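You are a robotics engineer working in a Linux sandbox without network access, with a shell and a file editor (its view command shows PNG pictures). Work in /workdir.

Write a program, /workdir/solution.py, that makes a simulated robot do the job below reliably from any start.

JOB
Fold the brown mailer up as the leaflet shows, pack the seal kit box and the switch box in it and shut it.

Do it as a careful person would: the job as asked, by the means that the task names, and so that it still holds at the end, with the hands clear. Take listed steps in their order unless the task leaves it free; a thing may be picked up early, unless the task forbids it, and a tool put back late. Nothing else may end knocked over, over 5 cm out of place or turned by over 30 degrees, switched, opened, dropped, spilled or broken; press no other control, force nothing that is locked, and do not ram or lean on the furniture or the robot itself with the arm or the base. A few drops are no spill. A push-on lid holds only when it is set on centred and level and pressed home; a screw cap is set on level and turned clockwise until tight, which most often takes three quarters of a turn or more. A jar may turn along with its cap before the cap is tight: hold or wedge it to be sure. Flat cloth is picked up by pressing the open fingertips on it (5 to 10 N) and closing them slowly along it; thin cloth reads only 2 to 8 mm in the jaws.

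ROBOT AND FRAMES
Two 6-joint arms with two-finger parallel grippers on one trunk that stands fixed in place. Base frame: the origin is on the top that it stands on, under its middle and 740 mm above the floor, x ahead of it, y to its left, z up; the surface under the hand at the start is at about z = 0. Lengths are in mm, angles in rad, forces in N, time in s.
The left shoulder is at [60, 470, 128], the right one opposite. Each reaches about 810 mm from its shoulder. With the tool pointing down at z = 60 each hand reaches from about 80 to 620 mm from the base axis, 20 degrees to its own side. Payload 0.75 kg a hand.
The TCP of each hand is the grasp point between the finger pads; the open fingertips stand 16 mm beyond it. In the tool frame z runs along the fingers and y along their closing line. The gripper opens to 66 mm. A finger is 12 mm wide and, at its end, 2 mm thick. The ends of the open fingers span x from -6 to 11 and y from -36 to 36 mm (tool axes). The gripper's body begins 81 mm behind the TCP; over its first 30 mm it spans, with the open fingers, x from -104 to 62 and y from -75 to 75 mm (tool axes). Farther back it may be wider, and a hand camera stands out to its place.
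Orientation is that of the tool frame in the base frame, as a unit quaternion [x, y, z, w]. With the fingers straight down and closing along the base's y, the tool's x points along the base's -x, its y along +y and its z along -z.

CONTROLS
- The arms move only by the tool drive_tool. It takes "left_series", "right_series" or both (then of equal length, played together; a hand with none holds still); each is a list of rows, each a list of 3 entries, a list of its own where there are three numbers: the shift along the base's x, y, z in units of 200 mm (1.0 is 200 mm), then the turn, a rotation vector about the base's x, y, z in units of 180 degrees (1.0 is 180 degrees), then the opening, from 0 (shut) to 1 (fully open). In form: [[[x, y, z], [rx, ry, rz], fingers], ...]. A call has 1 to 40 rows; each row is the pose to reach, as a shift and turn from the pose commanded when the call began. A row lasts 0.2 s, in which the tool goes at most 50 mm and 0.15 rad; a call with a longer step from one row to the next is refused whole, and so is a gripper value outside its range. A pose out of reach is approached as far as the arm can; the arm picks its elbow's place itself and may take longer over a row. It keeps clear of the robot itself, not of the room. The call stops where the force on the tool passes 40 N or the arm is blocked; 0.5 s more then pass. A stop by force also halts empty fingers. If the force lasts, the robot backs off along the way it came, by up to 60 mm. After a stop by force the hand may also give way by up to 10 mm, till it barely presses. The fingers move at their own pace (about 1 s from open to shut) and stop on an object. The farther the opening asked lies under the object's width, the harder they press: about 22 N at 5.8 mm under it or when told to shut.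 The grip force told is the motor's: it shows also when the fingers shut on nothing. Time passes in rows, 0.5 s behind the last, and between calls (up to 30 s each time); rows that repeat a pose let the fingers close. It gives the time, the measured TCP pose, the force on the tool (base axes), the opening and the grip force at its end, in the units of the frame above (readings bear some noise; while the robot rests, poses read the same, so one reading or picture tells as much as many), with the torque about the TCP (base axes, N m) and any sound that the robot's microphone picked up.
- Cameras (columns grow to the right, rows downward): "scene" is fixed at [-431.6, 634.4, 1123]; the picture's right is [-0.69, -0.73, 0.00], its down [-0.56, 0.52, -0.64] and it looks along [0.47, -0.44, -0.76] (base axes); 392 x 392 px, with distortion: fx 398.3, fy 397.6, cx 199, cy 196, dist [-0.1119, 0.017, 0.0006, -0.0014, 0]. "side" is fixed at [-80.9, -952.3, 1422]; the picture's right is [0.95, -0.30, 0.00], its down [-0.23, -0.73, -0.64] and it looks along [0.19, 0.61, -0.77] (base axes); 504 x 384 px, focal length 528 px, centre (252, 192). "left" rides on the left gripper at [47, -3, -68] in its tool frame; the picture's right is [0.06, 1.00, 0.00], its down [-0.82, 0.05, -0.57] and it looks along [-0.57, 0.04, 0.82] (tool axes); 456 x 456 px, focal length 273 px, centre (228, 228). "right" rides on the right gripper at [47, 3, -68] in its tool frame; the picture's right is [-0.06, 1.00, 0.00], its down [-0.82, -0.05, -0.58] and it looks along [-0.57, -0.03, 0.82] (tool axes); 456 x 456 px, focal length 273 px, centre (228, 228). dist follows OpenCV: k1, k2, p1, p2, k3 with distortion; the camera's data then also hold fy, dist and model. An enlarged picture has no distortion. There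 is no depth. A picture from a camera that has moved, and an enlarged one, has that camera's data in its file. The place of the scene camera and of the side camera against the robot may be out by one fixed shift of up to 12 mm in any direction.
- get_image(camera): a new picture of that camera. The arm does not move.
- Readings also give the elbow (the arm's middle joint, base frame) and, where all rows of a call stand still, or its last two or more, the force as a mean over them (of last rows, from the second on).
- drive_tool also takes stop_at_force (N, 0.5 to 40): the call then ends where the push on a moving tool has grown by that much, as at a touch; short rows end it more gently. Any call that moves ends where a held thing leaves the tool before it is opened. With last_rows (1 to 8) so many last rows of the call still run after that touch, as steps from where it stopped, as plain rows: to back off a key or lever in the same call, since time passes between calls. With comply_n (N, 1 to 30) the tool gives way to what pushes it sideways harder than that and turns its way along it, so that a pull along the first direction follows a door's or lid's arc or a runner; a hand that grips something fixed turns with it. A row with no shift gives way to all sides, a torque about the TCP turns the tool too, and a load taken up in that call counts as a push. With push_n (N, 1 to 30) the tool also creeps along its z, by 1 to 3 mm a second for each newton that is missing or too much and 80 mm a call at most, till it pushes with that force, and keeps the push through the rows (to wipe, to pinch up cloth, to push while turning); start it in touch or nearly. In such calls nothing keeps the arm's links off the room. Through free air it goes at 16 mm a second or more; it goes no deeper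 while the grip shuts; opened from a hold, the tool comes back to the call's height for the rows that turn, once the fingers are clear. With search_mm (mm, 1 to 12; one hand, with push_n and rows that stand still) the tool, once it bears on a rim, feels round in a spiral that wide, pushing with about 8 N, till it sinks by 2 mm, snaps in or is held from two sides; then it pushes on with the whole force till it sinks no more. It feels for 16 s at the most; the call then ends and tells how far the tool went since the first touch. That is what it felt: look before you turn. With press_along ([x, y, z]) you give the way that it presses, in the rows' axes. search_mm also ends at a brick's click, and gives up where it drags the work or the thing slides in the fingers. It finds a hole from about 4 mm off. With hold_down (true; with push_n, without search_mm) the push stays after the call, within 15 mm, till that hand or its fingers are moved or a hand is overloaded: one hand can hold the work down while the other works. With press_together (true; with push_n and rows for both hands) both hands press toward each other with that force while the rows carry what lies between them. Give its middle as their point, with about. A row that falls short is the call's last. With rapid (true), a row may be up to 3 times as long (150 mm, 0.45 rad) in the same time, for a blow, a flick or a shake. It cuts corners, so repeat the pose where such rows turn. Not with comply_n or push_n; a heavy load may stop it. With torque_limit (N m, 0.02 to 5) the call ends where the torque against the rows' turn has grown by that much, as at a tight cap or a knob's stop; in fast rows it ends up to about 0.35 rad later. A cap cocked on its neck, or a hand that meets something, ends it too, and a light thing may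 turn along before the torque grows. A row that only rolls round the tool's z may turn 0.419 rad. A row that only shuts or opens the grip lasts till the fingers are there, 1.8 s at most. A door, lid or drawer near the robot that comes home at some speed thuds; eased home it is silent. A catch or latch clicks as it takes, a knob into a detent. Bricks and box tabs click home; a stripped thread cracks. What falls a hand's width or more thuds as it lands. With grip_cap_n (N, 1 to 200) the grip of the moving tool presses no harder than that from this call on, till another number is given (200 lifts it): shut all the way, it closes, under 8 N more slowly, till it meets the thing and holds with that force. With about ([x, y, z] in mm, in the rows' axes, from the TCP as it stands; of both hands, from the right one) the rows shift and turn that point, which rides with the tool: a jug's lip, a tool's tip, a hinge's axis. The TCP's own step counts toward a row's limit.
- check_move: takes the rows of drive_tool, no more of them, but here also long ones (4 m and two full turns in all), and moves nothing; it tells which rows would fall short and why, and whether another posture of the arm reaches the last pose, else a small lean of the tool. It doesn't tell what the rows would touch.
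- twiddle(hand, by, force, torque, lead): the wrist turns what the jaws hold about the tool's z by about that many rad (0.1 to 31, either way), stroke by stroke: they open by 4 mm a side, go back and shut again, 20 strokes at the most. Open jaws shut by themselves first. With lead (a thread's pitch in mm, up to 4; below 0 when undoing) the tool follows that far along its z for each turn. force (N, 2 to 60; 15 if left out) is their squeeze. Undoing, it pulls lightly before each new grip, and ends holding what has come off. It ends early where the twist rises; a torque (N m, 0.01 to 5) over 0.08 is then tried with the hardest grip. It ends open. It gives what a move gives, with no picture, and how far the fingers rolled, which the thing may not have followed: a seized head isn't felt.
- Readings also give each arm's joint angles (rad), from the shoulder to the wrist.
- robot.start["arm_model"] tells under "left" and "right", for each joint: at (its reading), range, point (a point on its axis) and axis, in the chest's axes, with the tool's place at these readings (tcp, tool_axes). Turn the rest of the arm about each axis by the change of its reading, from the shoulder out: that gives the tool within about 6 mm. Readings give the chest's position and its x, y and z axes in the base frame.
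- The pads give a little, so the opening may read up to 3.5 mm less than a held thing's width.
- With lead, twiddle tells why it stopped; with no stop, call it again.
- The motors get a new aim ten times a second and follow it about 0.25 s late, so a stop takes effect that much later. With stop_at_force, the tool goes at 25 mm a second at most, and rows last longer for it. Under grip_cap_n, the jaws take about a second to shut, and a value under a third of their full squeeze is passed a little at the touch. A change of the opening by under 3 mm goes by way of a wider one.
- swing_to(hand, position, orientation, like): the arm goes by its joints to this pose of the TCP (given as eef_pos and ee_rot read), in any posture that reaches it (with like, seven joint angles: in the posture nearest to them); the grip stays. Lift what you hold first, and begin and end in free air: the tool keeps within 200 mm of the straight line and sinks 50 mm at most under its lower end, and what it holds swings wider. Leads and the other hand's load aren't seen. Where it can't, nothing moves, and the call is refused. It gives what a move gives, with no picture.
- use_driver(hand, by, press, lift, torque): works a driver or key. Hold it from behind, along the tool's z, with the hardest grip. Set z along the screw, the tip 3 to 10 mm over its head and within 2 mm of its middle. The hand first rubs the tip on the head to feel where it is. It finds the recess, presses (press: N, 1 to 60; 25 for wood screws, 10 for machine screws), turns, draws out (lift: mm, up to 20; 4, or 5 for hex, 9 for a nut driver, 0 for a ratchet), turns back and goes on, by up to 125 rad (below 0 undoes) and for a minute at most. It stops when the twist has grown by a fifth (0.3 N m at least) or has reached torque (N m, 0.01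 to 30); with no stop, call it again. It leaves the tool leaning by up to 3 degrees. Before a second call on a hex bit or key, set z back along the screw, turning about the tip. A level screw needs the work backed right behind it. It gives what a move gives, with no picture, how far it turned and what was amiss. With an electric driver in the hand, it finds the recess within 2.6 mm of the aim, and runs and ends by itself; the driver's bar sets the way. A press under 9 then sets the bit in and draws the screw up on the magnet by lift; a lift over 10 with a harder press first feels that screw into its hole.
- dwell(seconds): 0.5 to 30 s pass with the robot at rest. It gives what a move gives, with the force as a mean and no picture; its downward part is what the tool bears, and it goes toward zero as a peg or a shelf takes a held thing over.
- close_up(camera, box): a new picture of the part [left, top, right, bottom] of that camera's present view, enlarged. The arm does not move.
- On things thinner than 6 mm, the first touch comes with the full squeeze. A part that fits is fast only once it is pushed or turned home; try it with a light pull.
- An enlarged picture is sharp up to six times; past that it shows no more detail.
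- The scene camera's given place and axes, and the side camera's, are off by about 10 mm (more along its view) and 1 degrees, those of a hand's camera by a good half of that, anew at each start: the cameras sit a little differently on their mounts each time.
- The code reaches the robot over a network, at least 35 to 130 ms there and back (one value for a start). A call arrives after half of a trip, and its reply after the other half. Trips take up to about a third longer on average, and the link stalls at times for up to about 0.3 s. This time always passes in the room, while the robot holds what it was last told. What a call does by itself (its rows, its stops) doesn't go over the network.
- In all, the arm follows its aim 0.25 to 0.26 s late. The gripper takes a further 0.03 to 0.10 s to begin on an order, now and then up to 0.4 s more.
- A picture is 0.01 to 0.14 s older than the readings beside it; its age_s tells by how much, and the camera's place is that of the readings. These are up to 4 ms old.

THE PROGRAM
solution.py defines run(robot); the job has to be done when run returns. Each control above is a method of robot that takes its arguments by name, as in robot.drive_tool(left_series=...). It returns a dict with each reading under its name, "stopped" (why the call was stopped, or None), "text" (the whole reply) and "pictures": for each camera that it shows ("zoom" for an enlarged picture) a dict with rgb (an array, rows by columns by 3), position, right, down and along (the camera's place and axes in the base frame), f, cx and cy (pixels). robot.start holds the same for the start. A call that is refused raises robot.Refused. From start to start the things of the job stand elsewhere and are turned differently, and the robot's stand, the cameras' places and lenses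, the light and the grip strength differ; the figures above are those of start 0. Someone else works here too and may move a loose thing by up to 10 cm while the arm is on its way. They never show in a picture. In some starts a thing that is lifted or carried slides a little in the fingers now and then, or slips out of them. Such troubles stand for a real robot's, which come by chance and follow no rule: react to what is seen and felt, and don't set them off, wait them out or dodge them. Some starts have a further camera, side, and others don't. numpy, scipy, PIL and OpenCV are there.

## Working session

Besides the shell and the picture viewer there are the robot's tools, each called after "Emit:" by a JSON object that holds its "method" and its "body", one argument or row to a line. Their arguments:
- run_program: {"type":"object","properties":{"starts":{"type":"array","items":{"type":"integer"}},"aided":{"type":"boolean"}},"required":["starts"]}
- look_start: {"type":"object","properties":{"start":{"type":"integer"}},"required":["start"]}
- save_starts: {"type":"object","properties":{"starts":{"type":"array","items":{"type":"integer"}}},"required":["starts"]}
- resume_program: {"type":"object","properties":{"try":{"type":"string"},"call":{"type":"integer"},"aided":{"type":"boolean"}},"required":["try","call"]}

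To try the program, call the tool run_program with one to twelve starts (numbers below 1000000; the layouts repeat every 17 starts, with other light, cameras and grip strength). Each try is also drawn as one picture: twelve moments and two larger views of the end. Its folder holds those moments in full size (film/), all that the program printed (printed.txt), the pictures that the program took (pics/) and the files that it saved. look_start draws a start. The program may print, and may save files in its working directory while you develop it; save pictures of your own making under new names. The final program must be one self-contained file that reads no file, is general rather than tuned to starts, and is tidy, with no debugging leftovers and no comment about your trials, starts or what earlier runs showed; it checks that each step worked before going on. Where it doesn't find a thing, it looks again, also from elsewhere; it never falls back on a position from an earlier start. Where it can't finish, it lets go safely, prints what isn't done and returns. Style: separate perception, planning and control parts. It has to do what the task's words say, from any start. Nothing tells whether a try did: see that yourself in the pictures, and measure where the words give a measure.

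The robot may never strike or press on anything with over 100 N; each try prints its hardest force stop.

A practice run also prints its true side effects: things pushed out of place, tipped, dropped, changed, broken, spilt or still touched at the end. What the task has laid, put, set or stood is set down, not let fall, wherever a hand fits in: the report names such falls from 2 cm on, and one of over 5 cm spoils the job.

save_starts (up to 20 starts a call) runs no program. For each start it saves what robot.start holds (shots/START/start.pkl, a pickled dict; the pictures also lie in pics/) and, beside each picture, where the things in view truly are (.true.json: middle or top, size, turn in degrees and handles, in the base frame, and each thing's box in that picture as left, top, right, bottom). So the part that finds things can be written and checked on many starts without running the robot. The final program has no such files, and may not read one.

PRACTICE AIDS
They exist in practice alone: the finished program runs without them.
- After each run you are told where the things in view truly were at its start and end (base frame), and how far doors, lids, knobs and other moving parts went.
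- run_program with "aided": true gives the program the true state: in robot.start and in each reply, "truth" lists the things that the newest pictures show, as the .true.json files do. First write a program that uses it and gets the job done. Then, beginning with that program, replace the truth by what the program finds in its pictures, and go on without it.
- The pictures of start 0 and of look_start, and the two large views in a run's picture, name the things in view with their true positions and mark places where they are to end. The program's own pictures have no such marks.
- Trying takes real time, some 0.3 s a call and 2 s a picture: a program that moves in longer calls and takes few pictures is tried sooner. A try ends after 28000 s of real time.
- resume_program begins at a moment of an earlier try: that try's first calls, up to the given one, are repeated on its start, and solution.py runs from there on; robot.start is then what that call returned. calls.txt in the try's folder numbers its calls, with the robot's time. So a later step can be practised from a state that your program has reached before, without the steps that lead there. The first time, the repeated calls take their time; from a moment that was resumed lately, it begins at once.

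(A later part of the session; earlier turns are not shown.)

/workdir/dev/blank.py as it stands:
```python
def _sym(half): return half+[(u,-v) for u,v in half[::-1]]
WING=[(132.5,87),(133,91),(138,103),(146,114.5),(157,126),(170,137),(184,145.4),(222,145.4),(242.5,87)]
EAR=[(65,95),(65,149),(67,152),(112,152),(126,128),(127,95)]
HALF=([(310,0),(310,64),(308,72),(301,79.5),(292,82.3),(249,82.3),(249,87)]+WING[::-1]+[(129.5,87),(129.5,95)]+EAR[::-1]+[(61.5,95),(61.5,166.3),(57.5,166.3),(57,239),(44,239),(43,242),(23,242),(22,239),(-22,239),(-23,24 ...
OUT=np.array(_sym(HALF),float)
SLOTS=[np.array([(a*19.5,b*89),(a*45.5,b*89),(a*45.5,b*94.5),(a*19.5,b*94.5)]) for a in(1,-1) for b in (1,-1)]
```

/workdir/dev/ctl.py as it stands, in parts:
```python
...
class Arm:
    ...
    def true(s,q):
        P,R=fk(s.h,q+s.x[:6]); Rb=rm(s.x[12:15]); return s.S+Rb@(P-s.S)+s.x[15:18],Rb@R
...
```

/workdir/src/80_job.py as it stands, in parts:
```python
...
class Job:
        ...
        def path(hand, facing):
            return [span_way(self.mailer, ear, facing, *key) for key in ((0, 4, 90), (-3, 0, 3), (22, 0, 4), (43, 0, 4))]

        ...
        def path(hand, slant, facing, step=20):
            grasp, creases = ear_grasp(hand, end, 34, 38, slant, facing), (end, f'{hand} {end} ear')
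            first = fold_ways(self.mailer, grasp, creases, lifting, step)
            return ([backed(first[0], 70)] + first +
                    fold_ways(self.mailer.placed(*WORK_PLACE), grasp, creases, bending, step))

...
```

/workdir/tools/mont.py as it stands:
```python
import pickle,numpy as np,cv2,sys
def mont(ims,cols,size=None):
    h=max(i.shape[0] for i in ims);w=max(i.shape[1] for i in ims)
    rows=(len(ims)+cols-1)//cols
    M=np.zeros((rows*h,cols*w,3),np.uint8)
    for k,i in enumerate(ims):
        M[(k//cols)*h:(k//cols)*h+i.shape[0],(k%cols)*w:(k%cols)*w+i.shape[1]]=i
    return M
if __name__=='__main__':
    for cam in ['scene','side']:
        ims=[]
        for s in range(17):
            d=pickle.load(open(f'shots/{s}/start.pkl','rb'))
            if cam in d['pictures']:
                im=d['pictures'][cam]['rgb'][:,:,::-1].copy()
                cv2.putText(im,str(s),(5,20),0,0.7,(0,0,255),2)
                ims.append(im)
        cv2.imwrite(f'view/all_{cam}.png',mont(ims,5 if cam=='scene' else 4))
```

```bash
cd /workdir; cat tools/show.py; cat tools/pl.py; cat tools/dry2.py | head -80
```

```text
import sys,glob,cv2,os; sys.path.insert(0,'/workdir/tools')
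from mont import mont
# usage: show.py run cols scale [pattern|indices]
run=sorted(glob.glob(f'/workdir/runs/{int(sys.argv[1]):03d}_*'))[0]
cols=int(sys.argv[2]); sc=float(sys.argv[3])
fs=sorted(f for f in glob.glob(run+'/pics/*.png') if not os.path.basename(f).startswith('000'))
if len(sys.argv)>4:
    a=sys.argv[4]
    if a[0].isalpha(): fs=[f for f in fs if any(x in os.path.basename(f) for x in a.split(','))]
    else: fs=eval('fs['+a+']')
if len(sys.argv)>5: fs=eval('fs['+sys.argv[5]+']')
ims=[]
for f in fs:
    im=cv2.resize(cv2.imread(f),None,fx=sc,fy=sc,interpolation=cv2.INTER_AREA)
    cv2.putText(im,os.path.basename(f)[:-4],(3,14),0,0.45,(0,0,255),1); ims.append(im)
print(len(ims)); cv2.imwrite('/workdir/view/a.png',mont(ims,cols))
import glob
exec(''.join(open(f).read() for f in sorted(glob.glob('/workdir/src/[1-47]*.py'))))
np.set_printoptions(precision=2,suppress=True,linewidth=200)
arms={h:Arm(h) for h in SIGN}; PL=Planner(arms)
def report(hand,ways,touched=(),q=False):
    for f in (False,True):
        W=PL.margins(hand,ways,f,touched); print(hand,'flip' if f else '    ','%.0f'%PL.soft_least(W),{k:int(v) for k,v in sorted(W.items(),key=lambda t:t[1]) if v<15})
        if q:
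            for w in ways: print('   ',arms[hand].joints(w.P,w.R,f))
# offline kinematic dry run: python tools/dry2.py START [call numbers to draw]
import sys; exec(open('/workdir/tools/layouts.py').read().split("if __name__")[0]); _truth=truth; _mont=mont
exec(open('/workdir/solution.py').read())
S=int(sys.argv[1]); os.environ['DRY']=str(S); os.makedirs('/tmp/dry',exist_ok=True); os.chdir('/tmp/dry'); open('log.txt','w').close()
class Fake:
    class Refused(Exception): pass
    def __init__(s):
        s.start=pickle.load(open(f'/workdir/shots/{S}/start.pkl','rb')); s.start['truth']=[dict(t) for t in _truth(S).values()]; s.start['dry']=True
        s.q={h:np.array(s.start[h+'_joint angles'])[[0,1,3,4,5,6]] for h in SIGN}; s.gap={h:66. for h in SIGN}; s.t=0; s.frames={}
    def reply(s):
        r=dict(s.start); r.update(stopped=None,text='',time=s.t); r['truth']=[]
        for h in SIGN: q=s.q[h]; r[h+'_joint angles']=[q[0],q[1],0,*q[2:]]; r[h+'_finger_gap']=max(s.gap[h],2.2)
        J=getattr(s,'job',None)
        if J: s.frames[J.rig.robot.n]=({h:(*a.pose(a.q),a.gap,linkage(h,a.q)[2]) for h,a in J.rig.arms.items()},LAST[0] or J.mailer)
        return r
    def solve(s,h,P,R,ref):
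        c=[q for q in (solve_joints(h,P,R,f) for f in (0,1)) if q is not None]
        if not c: log('  UNREACHABLE',h,P); return ref
        q=min(c,key=lambda q:np.abs(q-ref).sum())
        if min((q-JOINT_LOW).min(),(JOINT_HIGH-q).min())<0: log('  LIMIT',h,q)
        return q
    def swing_to(s,hand,position,orientation,like): s.t+=2; s.q[hand]=s.solve(hand,np.array(position),Rotation.from_quat(orientation).as_matrix(),np.array(like)[[0,1,3,4,5,6]]); return s.reply()
    def drive_tool(s,**kw):
        for h in SIGN:
            if h+'_series' not in kw: continue
            P,R=linkage(h,s.q[h])[:2]; s.t+=.6+.2*len(kw[h+'_series'])
            for d,r,g in kw[h+'_series']:
                q=s.solve(h,P+200*np.array(d),rotation(np.pi*np.array(r))@R,s.q[h])
                if np.abs(q-s.q[h]).max()>.6: log('  JUMP',h,s.q[h],q)
                s.q[h]=q; s.gap[h]=66*g
        return s.reply()
    def dwell(s,seconds): s.t+=seconds; return s.reply()
LAST=[None]; _f=Rig.follow
def _follow(s,hand,ways,*a,**k): LAST[0]=ways[-1].mailer or LAST[0]; _f(s,hand,ways,*a,**k)
Rig.follow=_follow
def draw(fr,tag):
    H,m=fr; c=m.at(0,0,0); ims=[]
    for ax in ([[0,-1,0],[-1,0,0]],[[1,0,0],[0,0,-1]],[[0,-1,0],[0,0,-1]]):
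        ax=np.array(ax,float); im=np.full((260 if ax[1,2] else 330,420,3),255,np.uint8); o=np.array([210,245 if ax[1,2] else 170])
        px=lambda P:np.round(((np.array(P)-c)@m.axes)@ax.T*.7+o).astype(np.int32)
        for n,t in PANELS.items(): cv2.polylines(im,[px([m.point(n,*p) for p in t.outline])],True,(0,110,200),1,cv2.LINE_AA)
        for h,(P,R,gap,pts) in H.items():
            col=(200,0,0) if h=='left' else (0,140,0)
            for V in HAND_PARTS+[finger_corners(gap,1),finger_corners(gap,-1)]: cv2.polylines(im,[cv2.convexHull(px(P+V@R.T))],True,col,1,cv2.LINE_AA)
            cv2.polylines(im,[px([pts[0],pts[2],pts[3]])],False,col,2)
        ims.append(im)
    im=np.vstack(ims); cv2.putText(im,tag,(5,20),0,.6,(0,0,0),2); return im
R_=Fake()
try: run(R_)
finally: print(''.join(l for l in open('log.txt') if l[0] in ' #F' or 'MISHAP' in l)[:6000],'time',R_.t)
if len(sys.argv)>2: cv2.imwrite('/workdir/view/a.png',_mont([draw(R_.frames[int(i)],i) for i in sys.argv[2].split(',')],4))
```

```bash
cd /workdir; ls tools dev; cat tools/pnp.py; cat tools/kfit.py; cat tools/t4.py; cat dev/cal.py | cut -c1-400
```

```text
dev:
base.py
blank.py
cal.py
ctl.py
e1.py
e10.py
e11.py
e12.py
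e13.py
e2.py
e3.py
e4.py
e5.py
e6.py
e7.py
e8.py
e9.py
exp.py
kin.py
model.py

tools:
dry.py
dry2.py
kfit.py
layouts.py
lib.py
mk.sh
mk2.sh
mont.py
opt.py
pl.py
pnp.py
show.py
summ.py
t1.py
t10.py
t2.py
t3.py
t4.py
t5.py
t6.py
t7.py
t8.py
t9.py
exec(open('/workdir/tools/lib.py').read()); exec(open('/workdir/dev/blank.py').read())
from scipy.ndimage import map_coordinates
def sample_poly(poly,ds,hole=False):
    poly=np.array(poly,float); a=poly; b=np.roll(poly,-1,0)
    area=(a[:,0]*b[:,1]-a[:,1]*b[:,0]).sum(); sg=np.sign(area)*(-1 if hole else 1)
    P=[];N=[];I=[]
    for i,(x,y) in enumerate(zip(a,b)):
        L=np.linalg.norm(y-x)
        if L<4: continue
        n=max(1,int(L/ds)); t=(np.arange(n)+.5)/n; d=(y-x)/L
        P.append(x+t[:,None]*(y-x)); N.append(np.tile([d[1]*sg,-d[0]*sg],(n,1))); I+= [i]*n
    return np.vstack(P),np.vstack(N),np.array(I)
SP,SN,SI=sample_poly(OUT,4)
for k,s_ in enumerate(SLOTS):
    a,b,i=sample_poly(s_,3,True); SP=np.vstack([SP,a]); SN=np.vstack([SN,b]); SI=np.r_[SI,1000+10*k+i]
def masks(rgb):
    f=cv2.GaussianBlur(rgb.astype(np.float32),(0,0),0.8); r,g,b=f[...,0],f[...,1],f[...,2]
    s=r+g+b+15
    card=((r-g)/s>0.005)&((r-b)/s>0.07)&((g-b)/s>0.025)&(r>60)&((r-g)/s<0.13)
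    green=((g-r)/s>0.04)&((g-b)/s>0.0)&(g>35)
    return card,green
def camR(p): 
    M=np.column_stack([p['right'],p['down'],p['along']]); U,_,V=np.linalg.svd(M); return U@V
def prj(p,Rc,t,P):
    d=(P-t)@Rc; z=np.maximum(d[:,2],1e-3)
    return np.stack([p['cx']+p['f']*d[:,0]/z,p['cy']+p['f']*d[:,1]/z],1),d[:,2]
def coarse(p,c,R,card,green,rng=40):
    Rc=camR(p); t=p['position']; H,W=card.shape
    best=None; S=card.astype(np.float32)-green
    for roll in np.radians([-6,-3,0,3,6]):
        R2=Rc@rotz(roll)
        ys,xs=np.mgrid[-rng:H+rng:2,-rng:W+rng:2]
        d=np.stack([(xs+.5-p['cx'])/p['f'],(ys+.5-p['cy'])/p['f'],np.ones_like(xs)],-1)@R2.T
        k=(3-t[2])/np.minimum(d[...,2],-1e-6); X=(t+d*k[...,None]-c)@R
        m=cv2.remap(TEMPL,((X[...,0]+200)).astype(np.float32),((X[...,1]+300)).astype(np.float32),cv2.INTER_LINEAR)*2-1
        sc=cv2.matchTemplate(m.astype(np.float32),S[::2,::2].astype(np.float32),cv2.TM_CCORR)
        j,i=np.unravel_index(sc.argmax(),sc.shape)
        if best is None or sc.max()>best[0]: best=(sc.max(),R2@roty((2*i-rng)/p['f']/1.15)@rotx(-(2*j-rng)/p['f']/1.15))
    return best[1]
TEMPL=np.zeros((600,560),np.float32); cv2.fillPoly(TEMPL,[np.round((OUT+[200,300])*8).astype(np.int32)],1,shift=3)
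def match(p,Rc,t,P,N,red,card,green,w):
    x,z=prj(p,Rc,t,P); x2,_=prj(p,Rc,t,P+N*0.5); T3=np.cross([0,0,1],N); x3,_=prj(p,Rc,t,P+T3*.5)
    tg=x3-x; tg/=np.linalg.norm(tg,axis=1)[:,None]+1e-9; n=np.stack([tg[:,1],-tg[:,0]],1); n*=np.sign(((x2-x)*n).sum(1))[:,None]
    H,W=red.shape; ok=(z>20)&(x[:,0]>3)&(x[:,0]<W-3)&(x[:,1]>3)&(x[:,1]<H-3)
    s=np.arange(-w-3,w+3.01,.5); X=x[:,None]+n[:,None]*s[None,:,None]-.5
    sm=lambda im,o=1: map_coordinates(im,[X[...,1],X[...,0]],order=o,mode='nearest')
    r=sm(red); cd=sm(card.astype(np.float32),0); gr=sm(green.astype(np.float32),0)
    g=(r[:,4:-8]-r[:,8:-4])/(r[:,4:-8]+r[:,8:-4]+20); ss=s[6:-6]
    g2=(r[:,5:-7]-r[:,7:-5])
    val=(cd[:,:-12]>0)&(g>0.1)
    sc=np.where(val,g2,0)*np.exp(-.5*(ss/(w*.8))**2); k=sc.argmax(1); ar=np.arange(len(k)); ok&=sc[ar,k]>5
    k=np.clip(k,1,len(ss)-2); a,b,cc=g2[ar,k-1],g2[ar,k],g2[ar,k+1]; dd=np.clip(.5*(a-cc)/np.minimum(a-2*b+cc,-1e-3),-1,1)*.5
    off=ss[k]+dd
    return ok,x+n*off[:,None],n
def finger_mask(rgb):
    f=cv2.GaussianBlur(rgb.astype(np.float32),(0,0),1); dark=(f.max(2)-f.min(2)<14)&(f.max(2)<110)
    dark=cv2.morphologyEx(dark.astype(np.uint8),cv2.MORPH_OPEN,np.ones((9,9),np.uint8))
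    return cv2.dilate(dark,np.ones((9,9),np.uint8))>0
def fit(p,c,R,docoarse=True):
    card,green=masks(p['rgb']); red=p['rgb'][...,0].astype(np.float32); fm=finger_mask(p['rgb'])
    Rc=coarse(p,c,R,card,green) if docoarse else camR(p); t=p['position'].copy(); t0=t.copy()
    P=c+np.c_[SP,np.full(len(SP),3.)]@R.T; N=np.c_[SN,np.zeros(len(SN))]@R.T
    for w in (16,12,8,6,4,3,2.5,2):
        P[:,2]=np.where(((t-P)*N).sum(1)>0,2.0,3.0)
        ok,m,n=match(p,Rc,t,P,N,red,card,green,w)
        mi=np.clip(m.astype(int),0,[red.shape[1]-1,red.shape[0]-1]); ok&=~fm[mi[:,1],mi[:,0]]
        for it in range(4):
            def res(d): return ((prj(p,rm(d[:3])@Rc,t+d[3:],P[ok])[0]-m[ok])*n[ok]).sum(1)
            r=res(np.zeros(6)); J=np.stack([(res(e*h)-r)/h for e,h in zip(np.eye(6),[1e-4]*3+[1e-2]*3)],1)
            wt=1/(1+(r/(w*.3))**2)**2; A=J.T@(J*wt[:,None]); b=-J.T@(wt*r)
            lam=np.r_[[1]*3,[w*w/300.]*3]; pr=np.r_[0,0,0,t-t0]
            d=np.linalg.solve(A+np.diag(lam),b-lam*pr); Rc=rm(d[:3])@Rc; t=t+d[3:]
    inl=np.abs(r)<1
    return dict(Rc=Rc,t=t,n=inl.sum(),frac=inl.mean(),rms=np.sqrt((r[inl]**2).mean()),idx=np.where(ok)[0],m=m[ok],nn=n[ok],r=r,P=P[ok],cov=np.linalg.inv(A+np.diag(lam)))
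def draw(p,Rc,t,c,R):
    im=np.ascontiguousarray(p['rgb'][:,:,::-1]); x,z=prj(p,Rc,t,c+np.c_[OUT,np.full(len(OUT),3)]@R.T)
    for k in range(len(x)):
        if z[k]>10 and z[k-1]>10: cv2.line(im,tuple(((x[k]-.5)*8).astype(int)),tuple(((x[k-1]-.5)*8).astype(int)),(0,0,255),1,cv2.LINE_AA,3)
    return im
if __name__=='__main__':
    out={}
    for s in (4,8,11):
        D=pickle.load(open(f'runs/005_start{s}/calib.pkl','rb')); c,R=true_pose(D['T']); out[s]=[]
        for i,d in enumerate(D['data']):
            if d['cam']=='scene': continue
            p=d['pic']; F=fit(p,c,R); F.update(cam=d['cam'],last=d['last'],pic={k:v for k,v in p.items() if k!='rgb'},c=c,R=R,i=i); out[s].append(F)
            if s==4: print(i,d['cam'],F['n'],round(F['frac'],2),round(F['rms'],2),F['t']-p['position'],np.degrees(rv(F['Rc']@camR(p).T)),np.sqrt(np.diag(F['cov'])[3:]))
    pickle.dump(out,open('fits.pkl','wb'))
exec(open('/workdir/tools/pnp.py').read().rsplit("if __name__",1)[0])
from scipy.optimize import least_squares
np.set_printoptions(precision=2,linewidth=200)
out=pickle.load(open('fits.pkl','rb'))
def gtorque(h,q):
    P,R,pts,ax=fk_all(h,q); S,E,W=pts[0],pts[2],pts[3]
    ms=[(0.79,(S+E)/2+(E-S)*0.2,1),(0.32,E+(W-E)*.35,2),(0.41,E+(W-E)*.84,3),(0.115,W+R[:,2]*47,4),(0.42,W+R@[-34,0,95],5),(0.18,W+R@[0,0,145],5)]
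    tau=np.zeros(6)
    for m,c,k in ms:
        for j in range(k+1): tau[j]+=ax[j]@np.cross((c-pts[j])/1000,[0,0,-9.81*m])
    return tau
sets=[]; ST={s:pickle.load(open(f'shots/{s}/start.pkl','rb')) for s in out}
for s in out:
    for h in ('left','right'):
        L=[]
        for F in out[s]:
            if F['cam']!=h or F['n']<100 or F['frac']<0.7: continue
            l=ST[s]; P=np.array(l[h+'_eef_pos']); R=Rot.from_quat(l[h+'_ee_rot']).as_matrix()
            F['mp']=R.T@(l['pictures'][h]['position']-P); F['mR']=R.T@camR(l['pictures'][h])
            R=camR(F['pic'])@F['mR'].T; P=F['pic']['position']-R@F['mp']; F['q']=ik(h,P,R); F['tau']=gtorque(h,F['q'])
            F['Wh']=np.linalg.cholesky(np.linalg.inv(F['cov']*1.0+np.diag([.001**2]*3+[.3**2]*3))).T
            L.append(F)
        sets.append((s,h,L)); print(s,h,len(L),L[0]['mp'],rv(L[0]['mR']))
def model(h,F,x,mode):
    dq=x[:6].copy()
    if 'c' in mode: dq+=x[18:24]*F['tau']
    if 'b' in mode: dq+=x[24:30]*np.tanh(F['tau']/0.03)
    if 's' in mode: dq+=x[30:36]*F['q']
    P,R=fk(h,F['q']+dq); S=np.array([60,-470*SIDE[h],0])
    t=P+R@(F['mp']+x[9:12]); Rc=R@rm(x[6:9])@F['mR']
    if 'B' in mode: t=S+rm(x[12:15])@(t-S)+x[15:18]; Rc=rm(x[12:15])@Rc
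    return t,Rc
if __name__=='__main__':
  for mode in ['','c','cb','cbB','cbs']:
    print('mode',mode)
    for s,h,L in sets:
        sig=np.r_[[.05]*6,[.02]*3,[6]*3,[.01]*3,[5]*3,[.02]*6,[.02]*6,[.02]*6]
        def res(x,raw=False):
            r=[]
            for F in L:
                t,Rc=model(h,F,x,mode); e=np.r_[rv(F['Rc']@Rc.T),F['t']-t]
                r.append(e if raw else F['Wh']@e)
            return np.array(r) if raw else np.r_[np.concatenate(r),x/sig]
        o=least_squares(res,np.zeros(36),x_scale=sig,loss='soft_l1'); e=res(o.x,True); x=o.x
        print(s,h[0],'cost %.0f'%o.cost,'rms deg',np.degrees(e[:,:3].std(0)),'mm',e[:,3:].std(0),'dq',np.degrees(x[:6]),'mount',np.degrees(x[6:9]),x[9:12])
        if mode: print('        c',np.degrees(x[18:24]),'b',np.degrees(x[24:30]),'base',np.degrees(x[12:15]),x[15:18],'s',x[30:36]*100)
exec(open('/workdir/tools/kfit.py').read().rsplit("if __name__",1)[0])
import io
for s in (4,8,11):
    D=pickle.load(open(f'runs/005_start{s}/calib.pkl','rb'))
    for h in ('left','right'):
        l=ST[s]; P=np.array(l[h+'_eef_pos']); R=Rot.from_quat(l[h+'_ee_rot']).as_matrix()
        mp=R.T@(l['pictures'][h]['position']-P); mR=R.T@camR(l['pictures'][h]); E=[];Tq=[];Dr=[];prev=None;EP=[]
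        for d in D['data']:
            if d['cam']!=h: continue
            R=camR(d['pic'])@mR.T; P=d['pic']['position']-R@mp; q=ik(h,P,R); qc=ik(h,*d['cmd'])
            if prev is not None: E.append(q-qc); Tq.append(gtorque(h,q)); Dr.append(np.sign(qc-prev)); EP.append(P-d['cmd'][0])
            prev=qc
        E=np.degrees(E);Tq=np.array(Tq);Dr=np.array(Dr)
        o=[]
        for j in range(6):
            A=np.c_[Tq[:,j],Dr[:,j]]; x=np.linalg.lstsq(A,E[:,j],rcond=None)[0]; o.append('%.3f %.2f (%.2f)'%(*x,(E[:,j]-A@x).std()))
        print(s,h[0],' | '.join(o),np.mean(EP,0),np.std(EP,0))
print(Tq.mean(0))
cal={}
for s,h,L in sets:
    sig=np.r_[[.03,.01,.01,.05,.05,.05],[.01]*3,[6]*3,[.005]*3,[6,6,2]]
    def res(x):
        return np.r_[np.concatenate([F['Wh']@(lambda t,Rc:np.r_[rv(F['Rc']@Rc.T),F['t']-t])(*model(h,F,x,'B')) for F in L]),x/sig]
    o=least_squares(res,np.zeros(18),x_scale=sig,loss='soft_l1'); cal[s,h]=dict(x=o.x,mp=L[0]['mp'],mR=L[0]['mR']); print(s,h,o.cost,np.degrees(o.x[:9]),o.x[9:12],np.degrees(o.x[12:15]),o.x[15:])
pickle.dump(cal,open('cal.pkl','wb'))
CAL={(4, 'left'):{'x': [-0.00459, 0.00227, 0.00079, 0.01938, 0.0123, -0.015, -0.00559, 0.00249, 0.00031, -6.27225, 2.61101, 9.71247, -0.00154, -0.0029, 0.00013, 2.92148, 0.79819, -0.80556]},
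(4, 'right'):{'x': [-0.02345, -0.00605, -0.00494, 0.07458, -0.04591, 0.01665, 0.00988, 0.00836, 0.00029, -3.69387, 2.68784, 4.43581, 0.00312, 0.00681, -0.00052, -11.3445, -3.78186, -0.62621]},
(8, 'left'):{'x': [0.00761, -0.00337, -0.00417, -0.02402, 0.00674, -0.00304, 0.00679, 0.0077, 0.00046, -11.71087, -2.98596, 6.72531, 0.00129, 0.00472, -0.00021, 0.0121, -1.99075, -1.24423]},
(8, 'right'):{'x': [-0.0101, 0.00184, 0.00307, 0.03365, -0.01837, -0.08356, 0.00259, 0.00177, -0.00149, 6.93721, -1.61062, -2.02059, 0.00121, -0.0024, -0.00027, -1.93693, -1.35898, 0.1882]},
(11, 'left'):{'x': [0.01668, 0.0004, 0.00169, -0.04997, -0.03899, -0.01572, 0.01357, 0.00199, 0.00066, -1.64069, -0.45572, -0.87027, 0.00146, 0.00075, -0.00041, -6.56074, -2.34564, -0.04272]},
(11, 'right'):{'x': [0.00658, 0.00202, 0.0018, -0.01775, 0.02286, -0.01839, 0.00218, 0.00251, -0.00064, -1.56755, -0.47196, -4.39398, -0.00565, -0.00492, 0.00018, 5.94088, 0.40914, 0.28411]}}
```

```bash
cd /workdir; cat dev/blank.py; cat tools/lib.py; cat tools/layouts.py; cat tools/mont.py; grep -n "calib" -l dev/*.py; sed -n '/^def run/,$p' runs/005_start4/solution.py | head -60; ls shots/4; python -c "
import pickle
s=pickle.load(open('shots/4/start.pkl','rb'))
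print(s.keys())
for k,p in s['pictures'].items(): print(k,{a:(b if a!='rgb' else b.shape) for a,b in p.items()})
"
```

```text
def _sym(half): return half+[(u,-v) for u,v in half[::-1]]
WING=[(132.5,87),(133,91),(138,103),(146,114.5),(157,126),(170,137),(184,145.4),(222,145.4),(242.5,87)]
EAR=[(65,95),(65,149),(67,152),(112,152),(126,128),(127,95)]
HALF=([(310,0),(310,64),(308,72),(301,79.5),(292,82.3),(249,82.3),(249,87)]+WING[::-1]+[(129.5,87),(129.5,95)]+EAR[::-1]+[(61.5,95),(61.5,166.3),(57.5,166.3),(57,239),(44,239),(43,242),(23,242),(22,239),(-22,239),(-23,242),(-43,242),(-44,239),(-57,239),(-57.5,166.3),(-61.5,166.3),(-61.5,95)]+[(-u,v) for u,v in EAR]+[(-129,95),(-129,10),(-122,7),(-119,0)])
OUT=np.array(_sym(HALF),float)
SLOTS=[np.array([(a*19.5,b*89),(a*45.5,b*89),(a*45.5,b*94.5),(a*19.5,b*94.5)]) for a in(1,-1) for b in (1,-1)]
exec(open('/workdir/dev/base.py').read()); exec(open('/workdir/dev/kin.py').read())
import sys,glob,os; sys.path.insert(0,'/workdir/tools')
from mont import mont
def true_pose(T):
    c=np.array(T['brown mailer']['centre'][:2],float)
    A=[];Bb=[]
    ref={'brown mailer':(0,0),'back wall':(95.5,0),'lid':(189.6,0),'tuck flap':(279.7,0),'left outer wall':(0,132.4),'right outer wall':(0,-132.4),'left wall top':(0,169.9),'right wall top':(0,-169.9),'left inner wall':(0,206.5),'right inner wall':(0,-206.5),'left lid wing':(189.6,112.5),'right lid wing':(189.6,-112.5),'left back ear':(94.5,122.3),'right back ear':(94.5,-122.3),'front wall':(-95.5,0)}
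    for k,x in ref.items():
        if k in T: A.append(x);Bb.append(T[k]['centre'][:2])
    A=np.array(A);Bb=np.array(Bb,float); a=A-A.mean(0); b=Bb-Bb.mean(0)
    th=np.arctan2((a[:,0]*b[:,1]-a[:,1]*b[:,0]).sum(),(a*b).sum()); R=rotz(th)
    t=Bb.mean(0)-R[:2,:2]@A.mean(0)
    return np.array([t[0],t[1],0]),R
def rectify(p,c,R,z=3,ppm=2,ur=(-150,330),vr=(-270,270)):
    us=np.arange(ur[1],ur[0],-1/ppm); vs=np.arange(vr[1],vr[0],-1/ppm)
    U,V=np.meshgrid(us,vs,indexing='ij'); P=c+U[...,None]*R[:,0]+V[...,None]*R[:,1]+z*R[:,2]
    m=proj(p,P).astype(np.float32)
    return cv2.remap(np.ascontiguousarray(p['rgb'][:,:,::-1]),m[...,0]-0.5,m[...,1]-0.5,cv2.INTER_CUBIC)
exec(open('/workdir/dev/ctl.py').read())
def jac(h,q):
    P,R,pts,ax=fk_all(h,q); return np.array([np.r_[np.cross(a,(P-p)/1000),a] for p,a in zip(pts,ax)]).T
def rundir(n): return sorted(glob.glob(f'/workdir/runs/{int(n):03d}_*'))[0]
exec(open('/workdir/tools/lib.py').read()); exec(open('/workdir/dev/blank.py').read())
def truth(s):
    T={}
    for f in glob.glob(f'/workdir/shots/{s}/pics/*.true.json'):
        for t in json.load(open(f))['things']: T[t['name'].replace('brown mailer ','')]=t
    return T
def rect(t,sz=None):
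    a,b=(sz or t['size'][:2]); R=rotz(np.radians(t['yaw']))[:2,:2]
    return np.array([[a,b],[a,-b],[-a,-b],[-a,b]])/2@R.T+t['centre'][:2]
if __name__=='__main__':
  ims=[]
  for s in range(17):
    T=truth(s); im=np.full((260,370,3),255,np.uint8); k=.25
    px=lambda P:np.round(np.c_[185-k*np.array(P)[:,1],215-k*np.array(P)[:,0]]).astype(np.int32)
    c,M=true_pose(T); cv2.fillPoly(im,[px(OUT@M[:2,:2].T+c[:2])],(120,180,220))
    for n,t in T.items():
        if 'size' in t and 'centre' in t and n!='brown mailer': cv2.polylines(im,[px(rect(t))],True,(0,0,200) if 'box' in n else (0,0,0))
    for p,r in (((0,0),50),((60,470),70),((60,-470),70)): cv2.circle(im,tuple(px([p])[0]),int(r*k),(90,90,90),1)
    for x in (200,400): cv2.line(im,*map(tuple,px([(x,700),(x,-700)])),(220,220,220))
    cv2.putText(im,str(s),(5,20),0,.6,(0,0,0),2); ims.append(im)
    L=T.get('mailer leaflet'); print(s,c[:2].round(),round(np.degrees(np.arctan2(M[1,0],M[0,0]))),L and (L['centre'][:2],L['yaw']),[(T[n]['centre'][:2],T[n]['yaw']) for n in('seal kit box','switch box') if n in T])
  cv2.imwrite('view/a.png',mont(ims,4))
import pickle,numpy as np,cv2,sys
def mont(ims,cols,size=None):
    h=max(i.shape[0] for i in ims);w=max(i.shape[1] for i in ims)
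    rows=(len(ims)+cols-1)//cols
    M=np.zeros((rows*h,cols*w,3),np.uint8)
    for k,i in enumerate(ims):
        M[(k//cols)*h:(k//cols)*h+i.shape[0],(k%cols)*w:(k%cols)*w+i.shape[1]]=i
    return M
if __name__=='__main__':
    for cam in ['scene','side']:
        ims=[]
        for s in range(17):
            d=pickle.load(open(f'shots/{s}/start.pkl','rb'))
            if cam in d['pictures']:
                im=d['pictures'][cam]['rgb'][:,:,::-1].copy()
                cv2.putText(im,str(s),(5,20),0,0.7,(0,0,255),2)
                ims.append(im)
        cv2.imwrite(f'view/all_{cam}.png',mont(ims,5 if cam=='scene' else 4))
dev/e2.py
def run(robot):
    B=Bot(robot); T=things(robot.start)
    c=np.array(T['brown mailer']['centre']); a=np.radians(T['brown mailer']['yaw']+90); u=np.array([np.cos(a),np.sin(a),0]); v=np.cross([0,0,1],u)
    rng=np.random.default_rng(int(c[0]))
    park={'left':[250,600,300],'right':[250,-600,300]}; D=frame([0,0,-1],[0,1,0])
    for h in park: B.swing(h,park[h],D)
    data=[]
    def rec(cam,p): data.append(dict(cam=cam,pic=p,last={k:x for k,x in B.lastpic.items() if k not in('pictures','text')}))
    for cam in ('scene','side'):
        p=B.pic(cam); rec(cam,p)
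        for du,dv in [(80,0),(0,130),(0,-130),(200,0)]:
            x,y=proj(p,c+u*du+v*dv); w=p['f']*(330 if du==80 else 150)/np.linalg.norm(p['position']-c)
            rec(cam+'zoom',B.pic(cam,[x-w,y-w,x+w,y+w]))
    for h in ('left','right'):
        n=0; first=True
        while n<22:
            P=np.array([rng.uniform(130,340),c[1]+rng.uniform(-220,180),rng.uniform(70,220)])
            t=np.radians(rng.uniform(0,55)); az=rng.uniform(-np.pi,np.pi)
            z=np.array([np.sin(t)*np.cos(az),np.sin(t)*np.sin(az),-np.cos(t)])
            R=frame(z,[0,1,0])@rotz(rng.uniform(-np.pi,np.pi))
            q=ik(h,P,R)
            if margin(q)<0.15 or q[2]<0.6 or q[4]<0.4 or abs(q[3])>1.6: continue
            W=P-200*z
            if W[0]>370 or np.hypot(W[0],W[1])<220 or W[0]<110: continue
            cp=P+R@[47,0,-68]; al=R@[-.57,0,.82]; al=unit(al+R@[.3,0,0.2])
            if al[2]>-0.6: continue
            hit=cp-al*cp[2]/al[2]-c
            if not(-40<hit@u<200 and abs(hit@v)<130): continue
            try: B.last=robot.swing_to(hand=h,position=P.tolist(),orientation=Rot.from_matrix(R).as_quat().tolist(),like=[q[0],q[1],0,*q[2:]])
            except robot.Refused as e: print('ref',e); continue
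            B.cmd[h]=(P,R); robot.dwell(seconds=0.7)
            rec(h,B.pic(h)); data[-1]['cmd']=(P,R); n+=1
        B.swing(h,park[h],D)
    pickle.dump(dict(data=data,T=T,start=robot.start),open('calib.pkl','wb'))
pics
start.pkl
dict_keys(['stopped', 'text', 'time', 'left_eef_pos', 'left_ee_rot', 'left_wrist_force', 'left_ft_torque', 'left_finger_gap', 'left_grip_force', 'left_joint angles', 'left_elbow', 'right_eef_pos', 'right_ee_rot', 'right_wrist_force', 'right_ft_torque', 'right_finger_gap', 'right_grip_force', 'right_joint angles', 'right_elbow', 'chest position', 'chest axes', 'pictures', 'arm_model'])
scene {'position': array([-208. , -540.7,  682.4]), 'right': array([ 0.7957, -0.6057,  0.    ]), 'down': array([-0.3702, -0.4863, -0.7915]), 'along': array([ 0.4794,  0.6298, -0.6112]), 'f': 328.7, 'cx': 199.0, 'cy': 196.0, 'fy': 328.1, 'dist': array([-0.1119,  0.017 ,  0.0006, -0.0014,  0.    ]), 'model': 'radial', 'age_s': 0.08, 'rgb': (392, 392, 3)}
right {'position': array([ 341.8, -153.4,  274.4]), 'right': array([ 0.0594,  0.9982, -0.0108]), 'down': array([ 0.8218, -0.0427,  0.5683]), 'along': array([ 0.5667, -0.0426, -0.8228]), 'f': 272.8, 'cx': 228.0, 'cy': 228.0, 'age_s': 0.079, 'rgb': (456, 456, 3)}
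left {'position': array([338.7, 161.8, 275. ]), 'right': array([-0.0591,  0.9982,  0.0078]), 'down': array([0.8225, 0.0443, 0.567 ]), 'along': array([ 0.5657,  0.0399, -0.8236]), 'f': 272.8, 'cx': 228.0, 'cy': 228.0, 'age_s': 0.1, 'rgb': (456, 456, 3)}
side {'position': array([-115.2,  200.2, 1373.3]), 'right': array([-0.4322, -0.9018,  0.    ]), 'down': array([-0.8681,  0.4161, -0.2705]), 'along': array([ 0.2439, -0.1169, -0.9627]), 'f': 527.5, 'cx': 252.0, 'cy': 192.0, 'age_s': 0.101, 'rgb': (384, 504, 3)}
```

```bash
cd /workdir; python tools/mont.py; python - <<'E'
import cv2
im=cv2.imread('view/all_scene.png'); print(im.shape); cv2.imwrite('view/a.png',cv2.resize(im,None,fx=.8,fy=.8,interpolation=cv2.INTER_AREA))
E
```

```text
(1568, 1960, 3)
```

View /workdir/view/a.png

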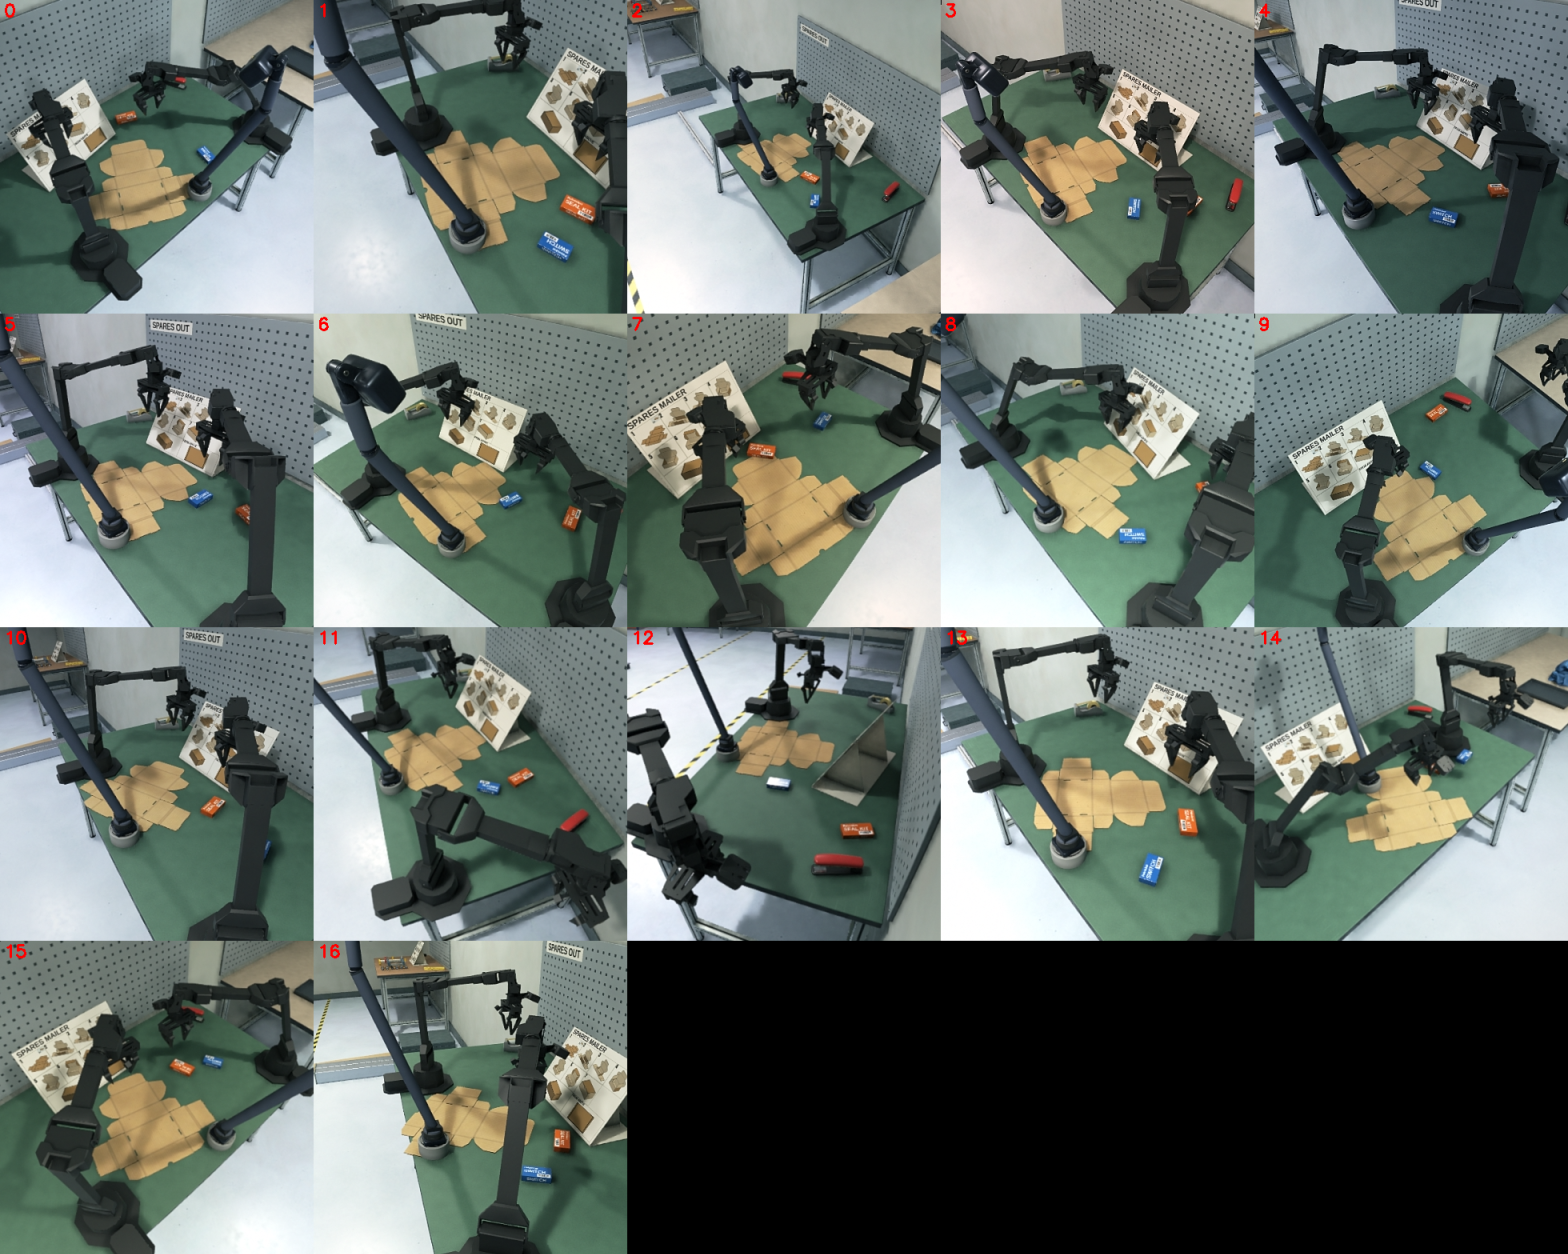

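```bash
cd /workdir; python - <<'E'
import pickle,cv2,sys,numpy as np
sys.path.insert(0,'tools'); from mont import mont
ims=[]
for f in ['runs/027_start4/look_048.pkl','runs/027_start4/look_116.pkl','runs/027_start4/look_178.pkl']:
    D=pickle.load(open(f,'rb'))
    for c,p in D['pics']:
        print(c,p['rgb'].shape,p['f'],p['cx'],p['cy'],p['position'])
        ims.append(cv2.resize(p['rgb'][:,:,::-1],(456,456),interpolation=cv2.INTER_AREA))
cv2.imwrite('view/a.png',mont(ims,4))
E
```

```text
scene (392, 392, 3) 727.4 267.6 190.3 [-208.  -540.7  682.4]
side (384, 504, 3) 969.2 323.7 147.0 [-115.2  200.2 1373.3]
left (456, 456, 3) 272.8 228.0 228.0 [229.6 205.9 391.7]
right (456, 456, 3) 272.8 228.0 228.0 [ 236.8 -208.9  391.4]
scene (392, 392, 3) 696.0 125.1 167.2 [-208.  -540.7  682.4]
side (384, 504, 3) 1002.8 259.6 269.9 [-115.2  200.2 1373.3]
left (456, 456, 3) 272.8 228.0 228.0 [229.6 206.3 390.8]
right (456, 456, 3) 272.8 228.0 228.0 [ 234.1 -213.   399. ]
scene (392, 392, 3) 687.4 118.2 161.0 [-208.  -540.7  682.4]
side (384, 504, 3) 1002.8 248.2 273.7 [-115.2  200.2 1373.3]
left (456, 456, 3) 272.8 228.0 228.0 [227.3 209.6 398.2]
right (456, 456, 3) 272.8 228.0 228.0 [ 238.  -209.2  391.4]
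```

View /workdir/view/a.png

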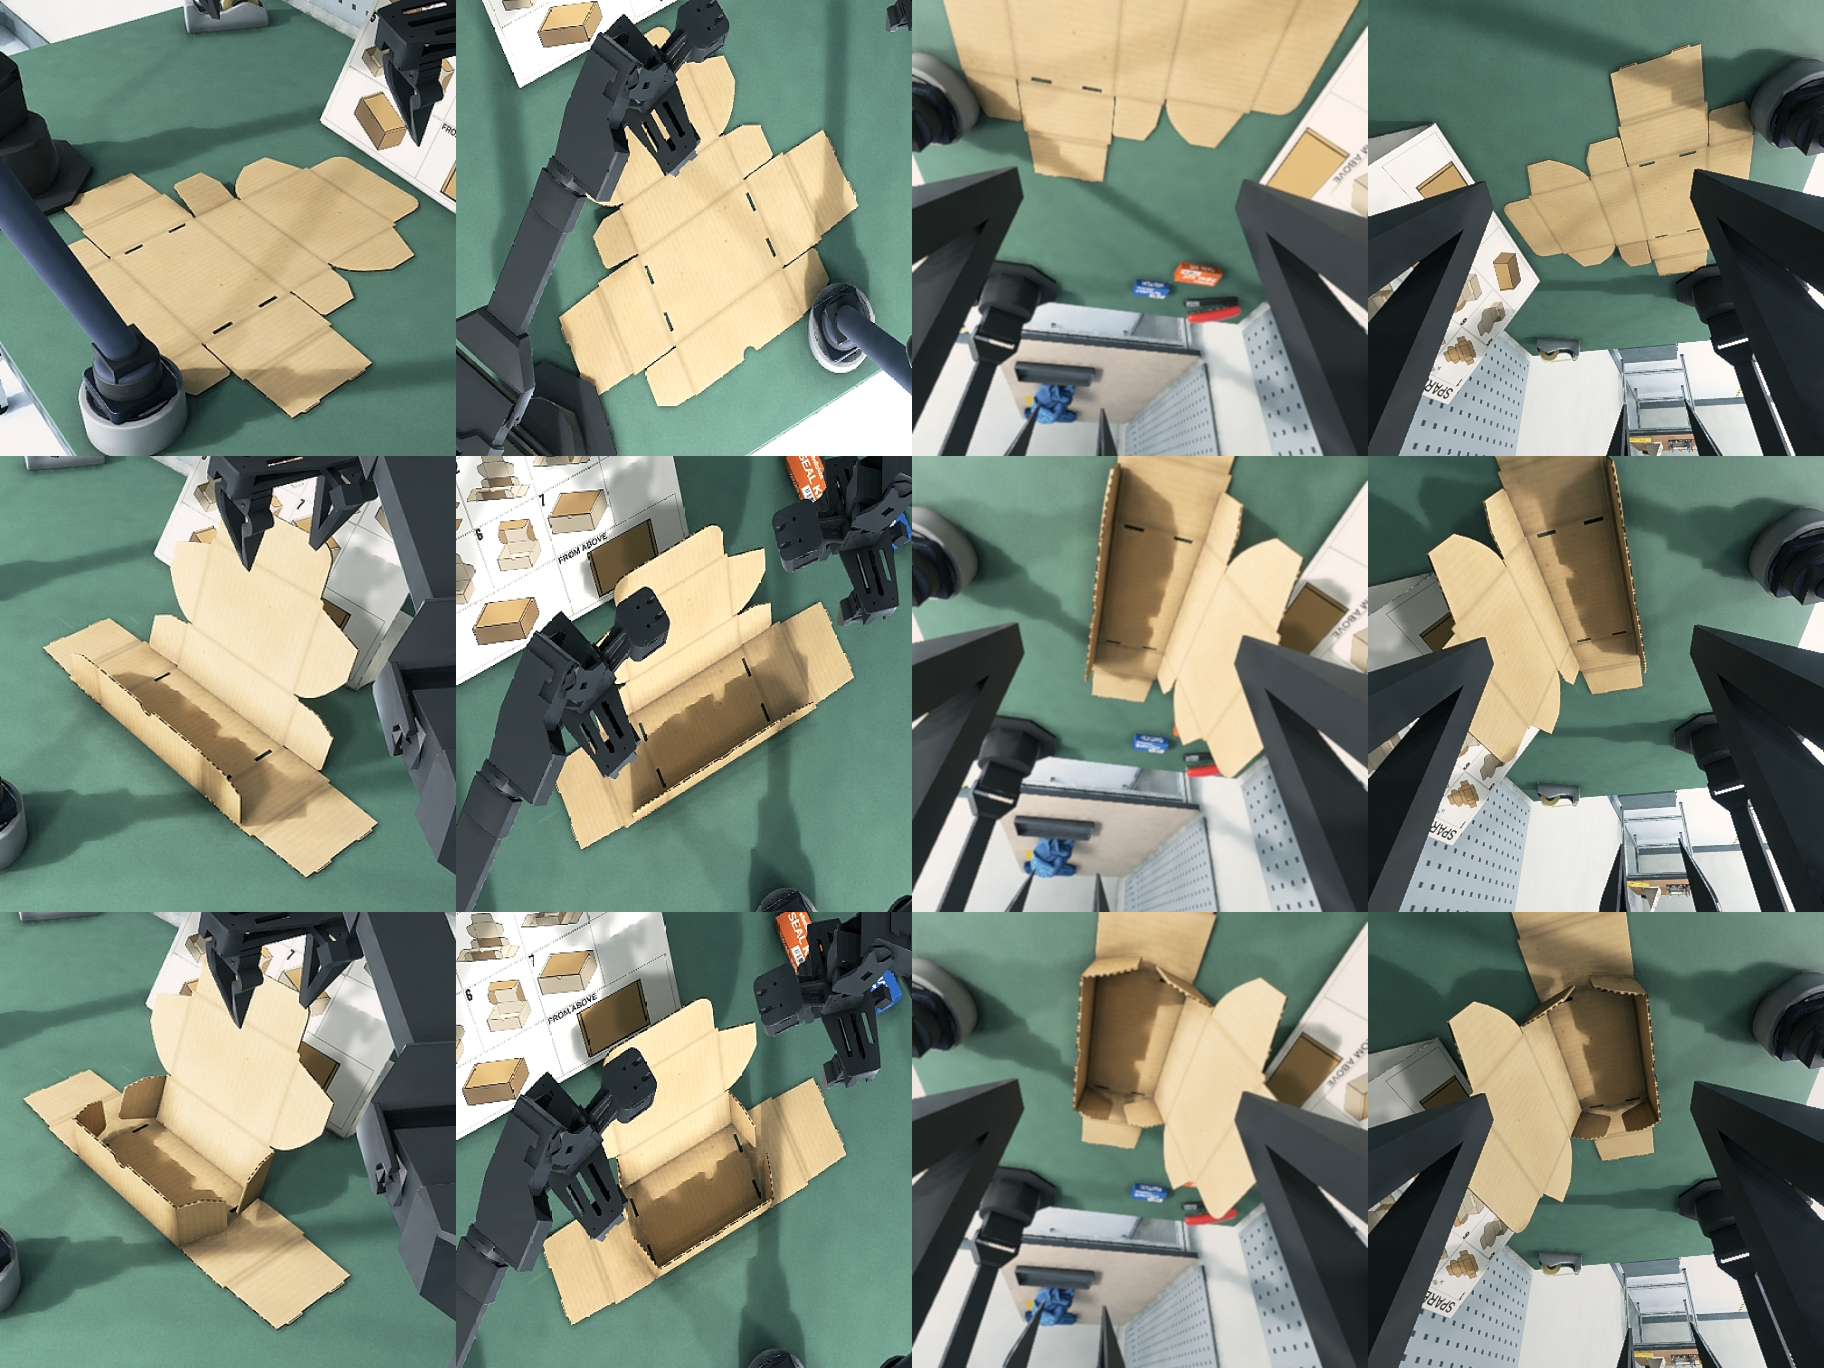

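```bash
cd /workdir; cat > tools/t11.py <<'E'
import pickle,cv2,numpy as np,glob
# chromaticity histogram over all saved start pictures
H=np.zeros((500,500)); 
for f in sorted(glob.glob('shots/*/start.pkl')):
    for c,p in pickle.load(open(f,'rb'))['pictures'].items():
        x=cv2.GaussianBlur(p['rgb'].astype(np.float32),(0,0),1.0); s=x.sum(2)+15
        a=(x[...,0]-x[...,1])/s; b=(x[...,1]-x[...,2])/s
        H+=np.histogram2d(b.ravel(),a.ravel(),bins=500,range=[[-.35,.35],[-.3,.4]])[0]
im=cv2.applyColorMap((np.log1p(H)/np.log1p(H.max())*255).astype(np.uint8),cv2.COLORMAP_JET)[::-1].copy()
im=cv2.resize(im,(800,800),interpolation=cv2.INTER_NEAREST)
for v in np.arange(-.3,.41,.1):
    x=int((v+.3)/.7*800); cv2.line(im,(x,0),(x,799),(255,255,255),1); cv2.putText(im,'%.1f'%v,(x+2,790),0,.45,(255,255,255))
    y=int(800-(v+.35)/.7*800); cv2.line(im,(0,y),(799,y),(255,255,255),1); cv2.putText(im,'%.1f'%v,(2,y-2),0,.45,(255,255,255))
cv2.imwrite('view/a.png',im)
E
python tools/t11.py; ls shots; python - <<'E'
import json
t=json.load(open('/workdir/shots/4/pics/000_side.true.json'))
for x in t['things']:
    if 'brown mailer ' not in x['name']: print(x)
E
```

```text
0
1
10
11
12
13
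14
15
16
2
3
4
5
6
7
8
9
{'name': 'brown mailer', 'centre': [162.0, 155.0, 2.0], 'size': [196.0, 123.0, 3.0], 'yaw': -86.0, 'tilt': 0, 'foot_top_z': [0.0, 3.0], 'box': [182, 195, 270, 272]}
{'name': 'seal kit box', 'centre': [463.0, -213.0, 10.0], 'size': [100.0, 50.0, 20.0], 'yaw': 146.0, 'tilt': 0, 'foot_top_z': [0.0, 20.0], 'box': [288, 67, 309, 101]}
{'name': 'switch box', 'centre': [209.0, -170.0, 11.0], 'size': [85.0, 45.0, 21.0], 'yaw': -57.0, 'tilt': 0, 'foot_top_z': [0.0, 21.0], 'box': [312, 148, 343, 184]}
{'name': 'mailer leaflet', 'centre': [592.0, 127.0, 133.0], 'size': [420.0, 193.0, 265.0], 'yaw': -91.0, 'tilt': 0, 'foot_top_z': [0.0, 265.0], 'box': [62, 0, 253, 152]}
```

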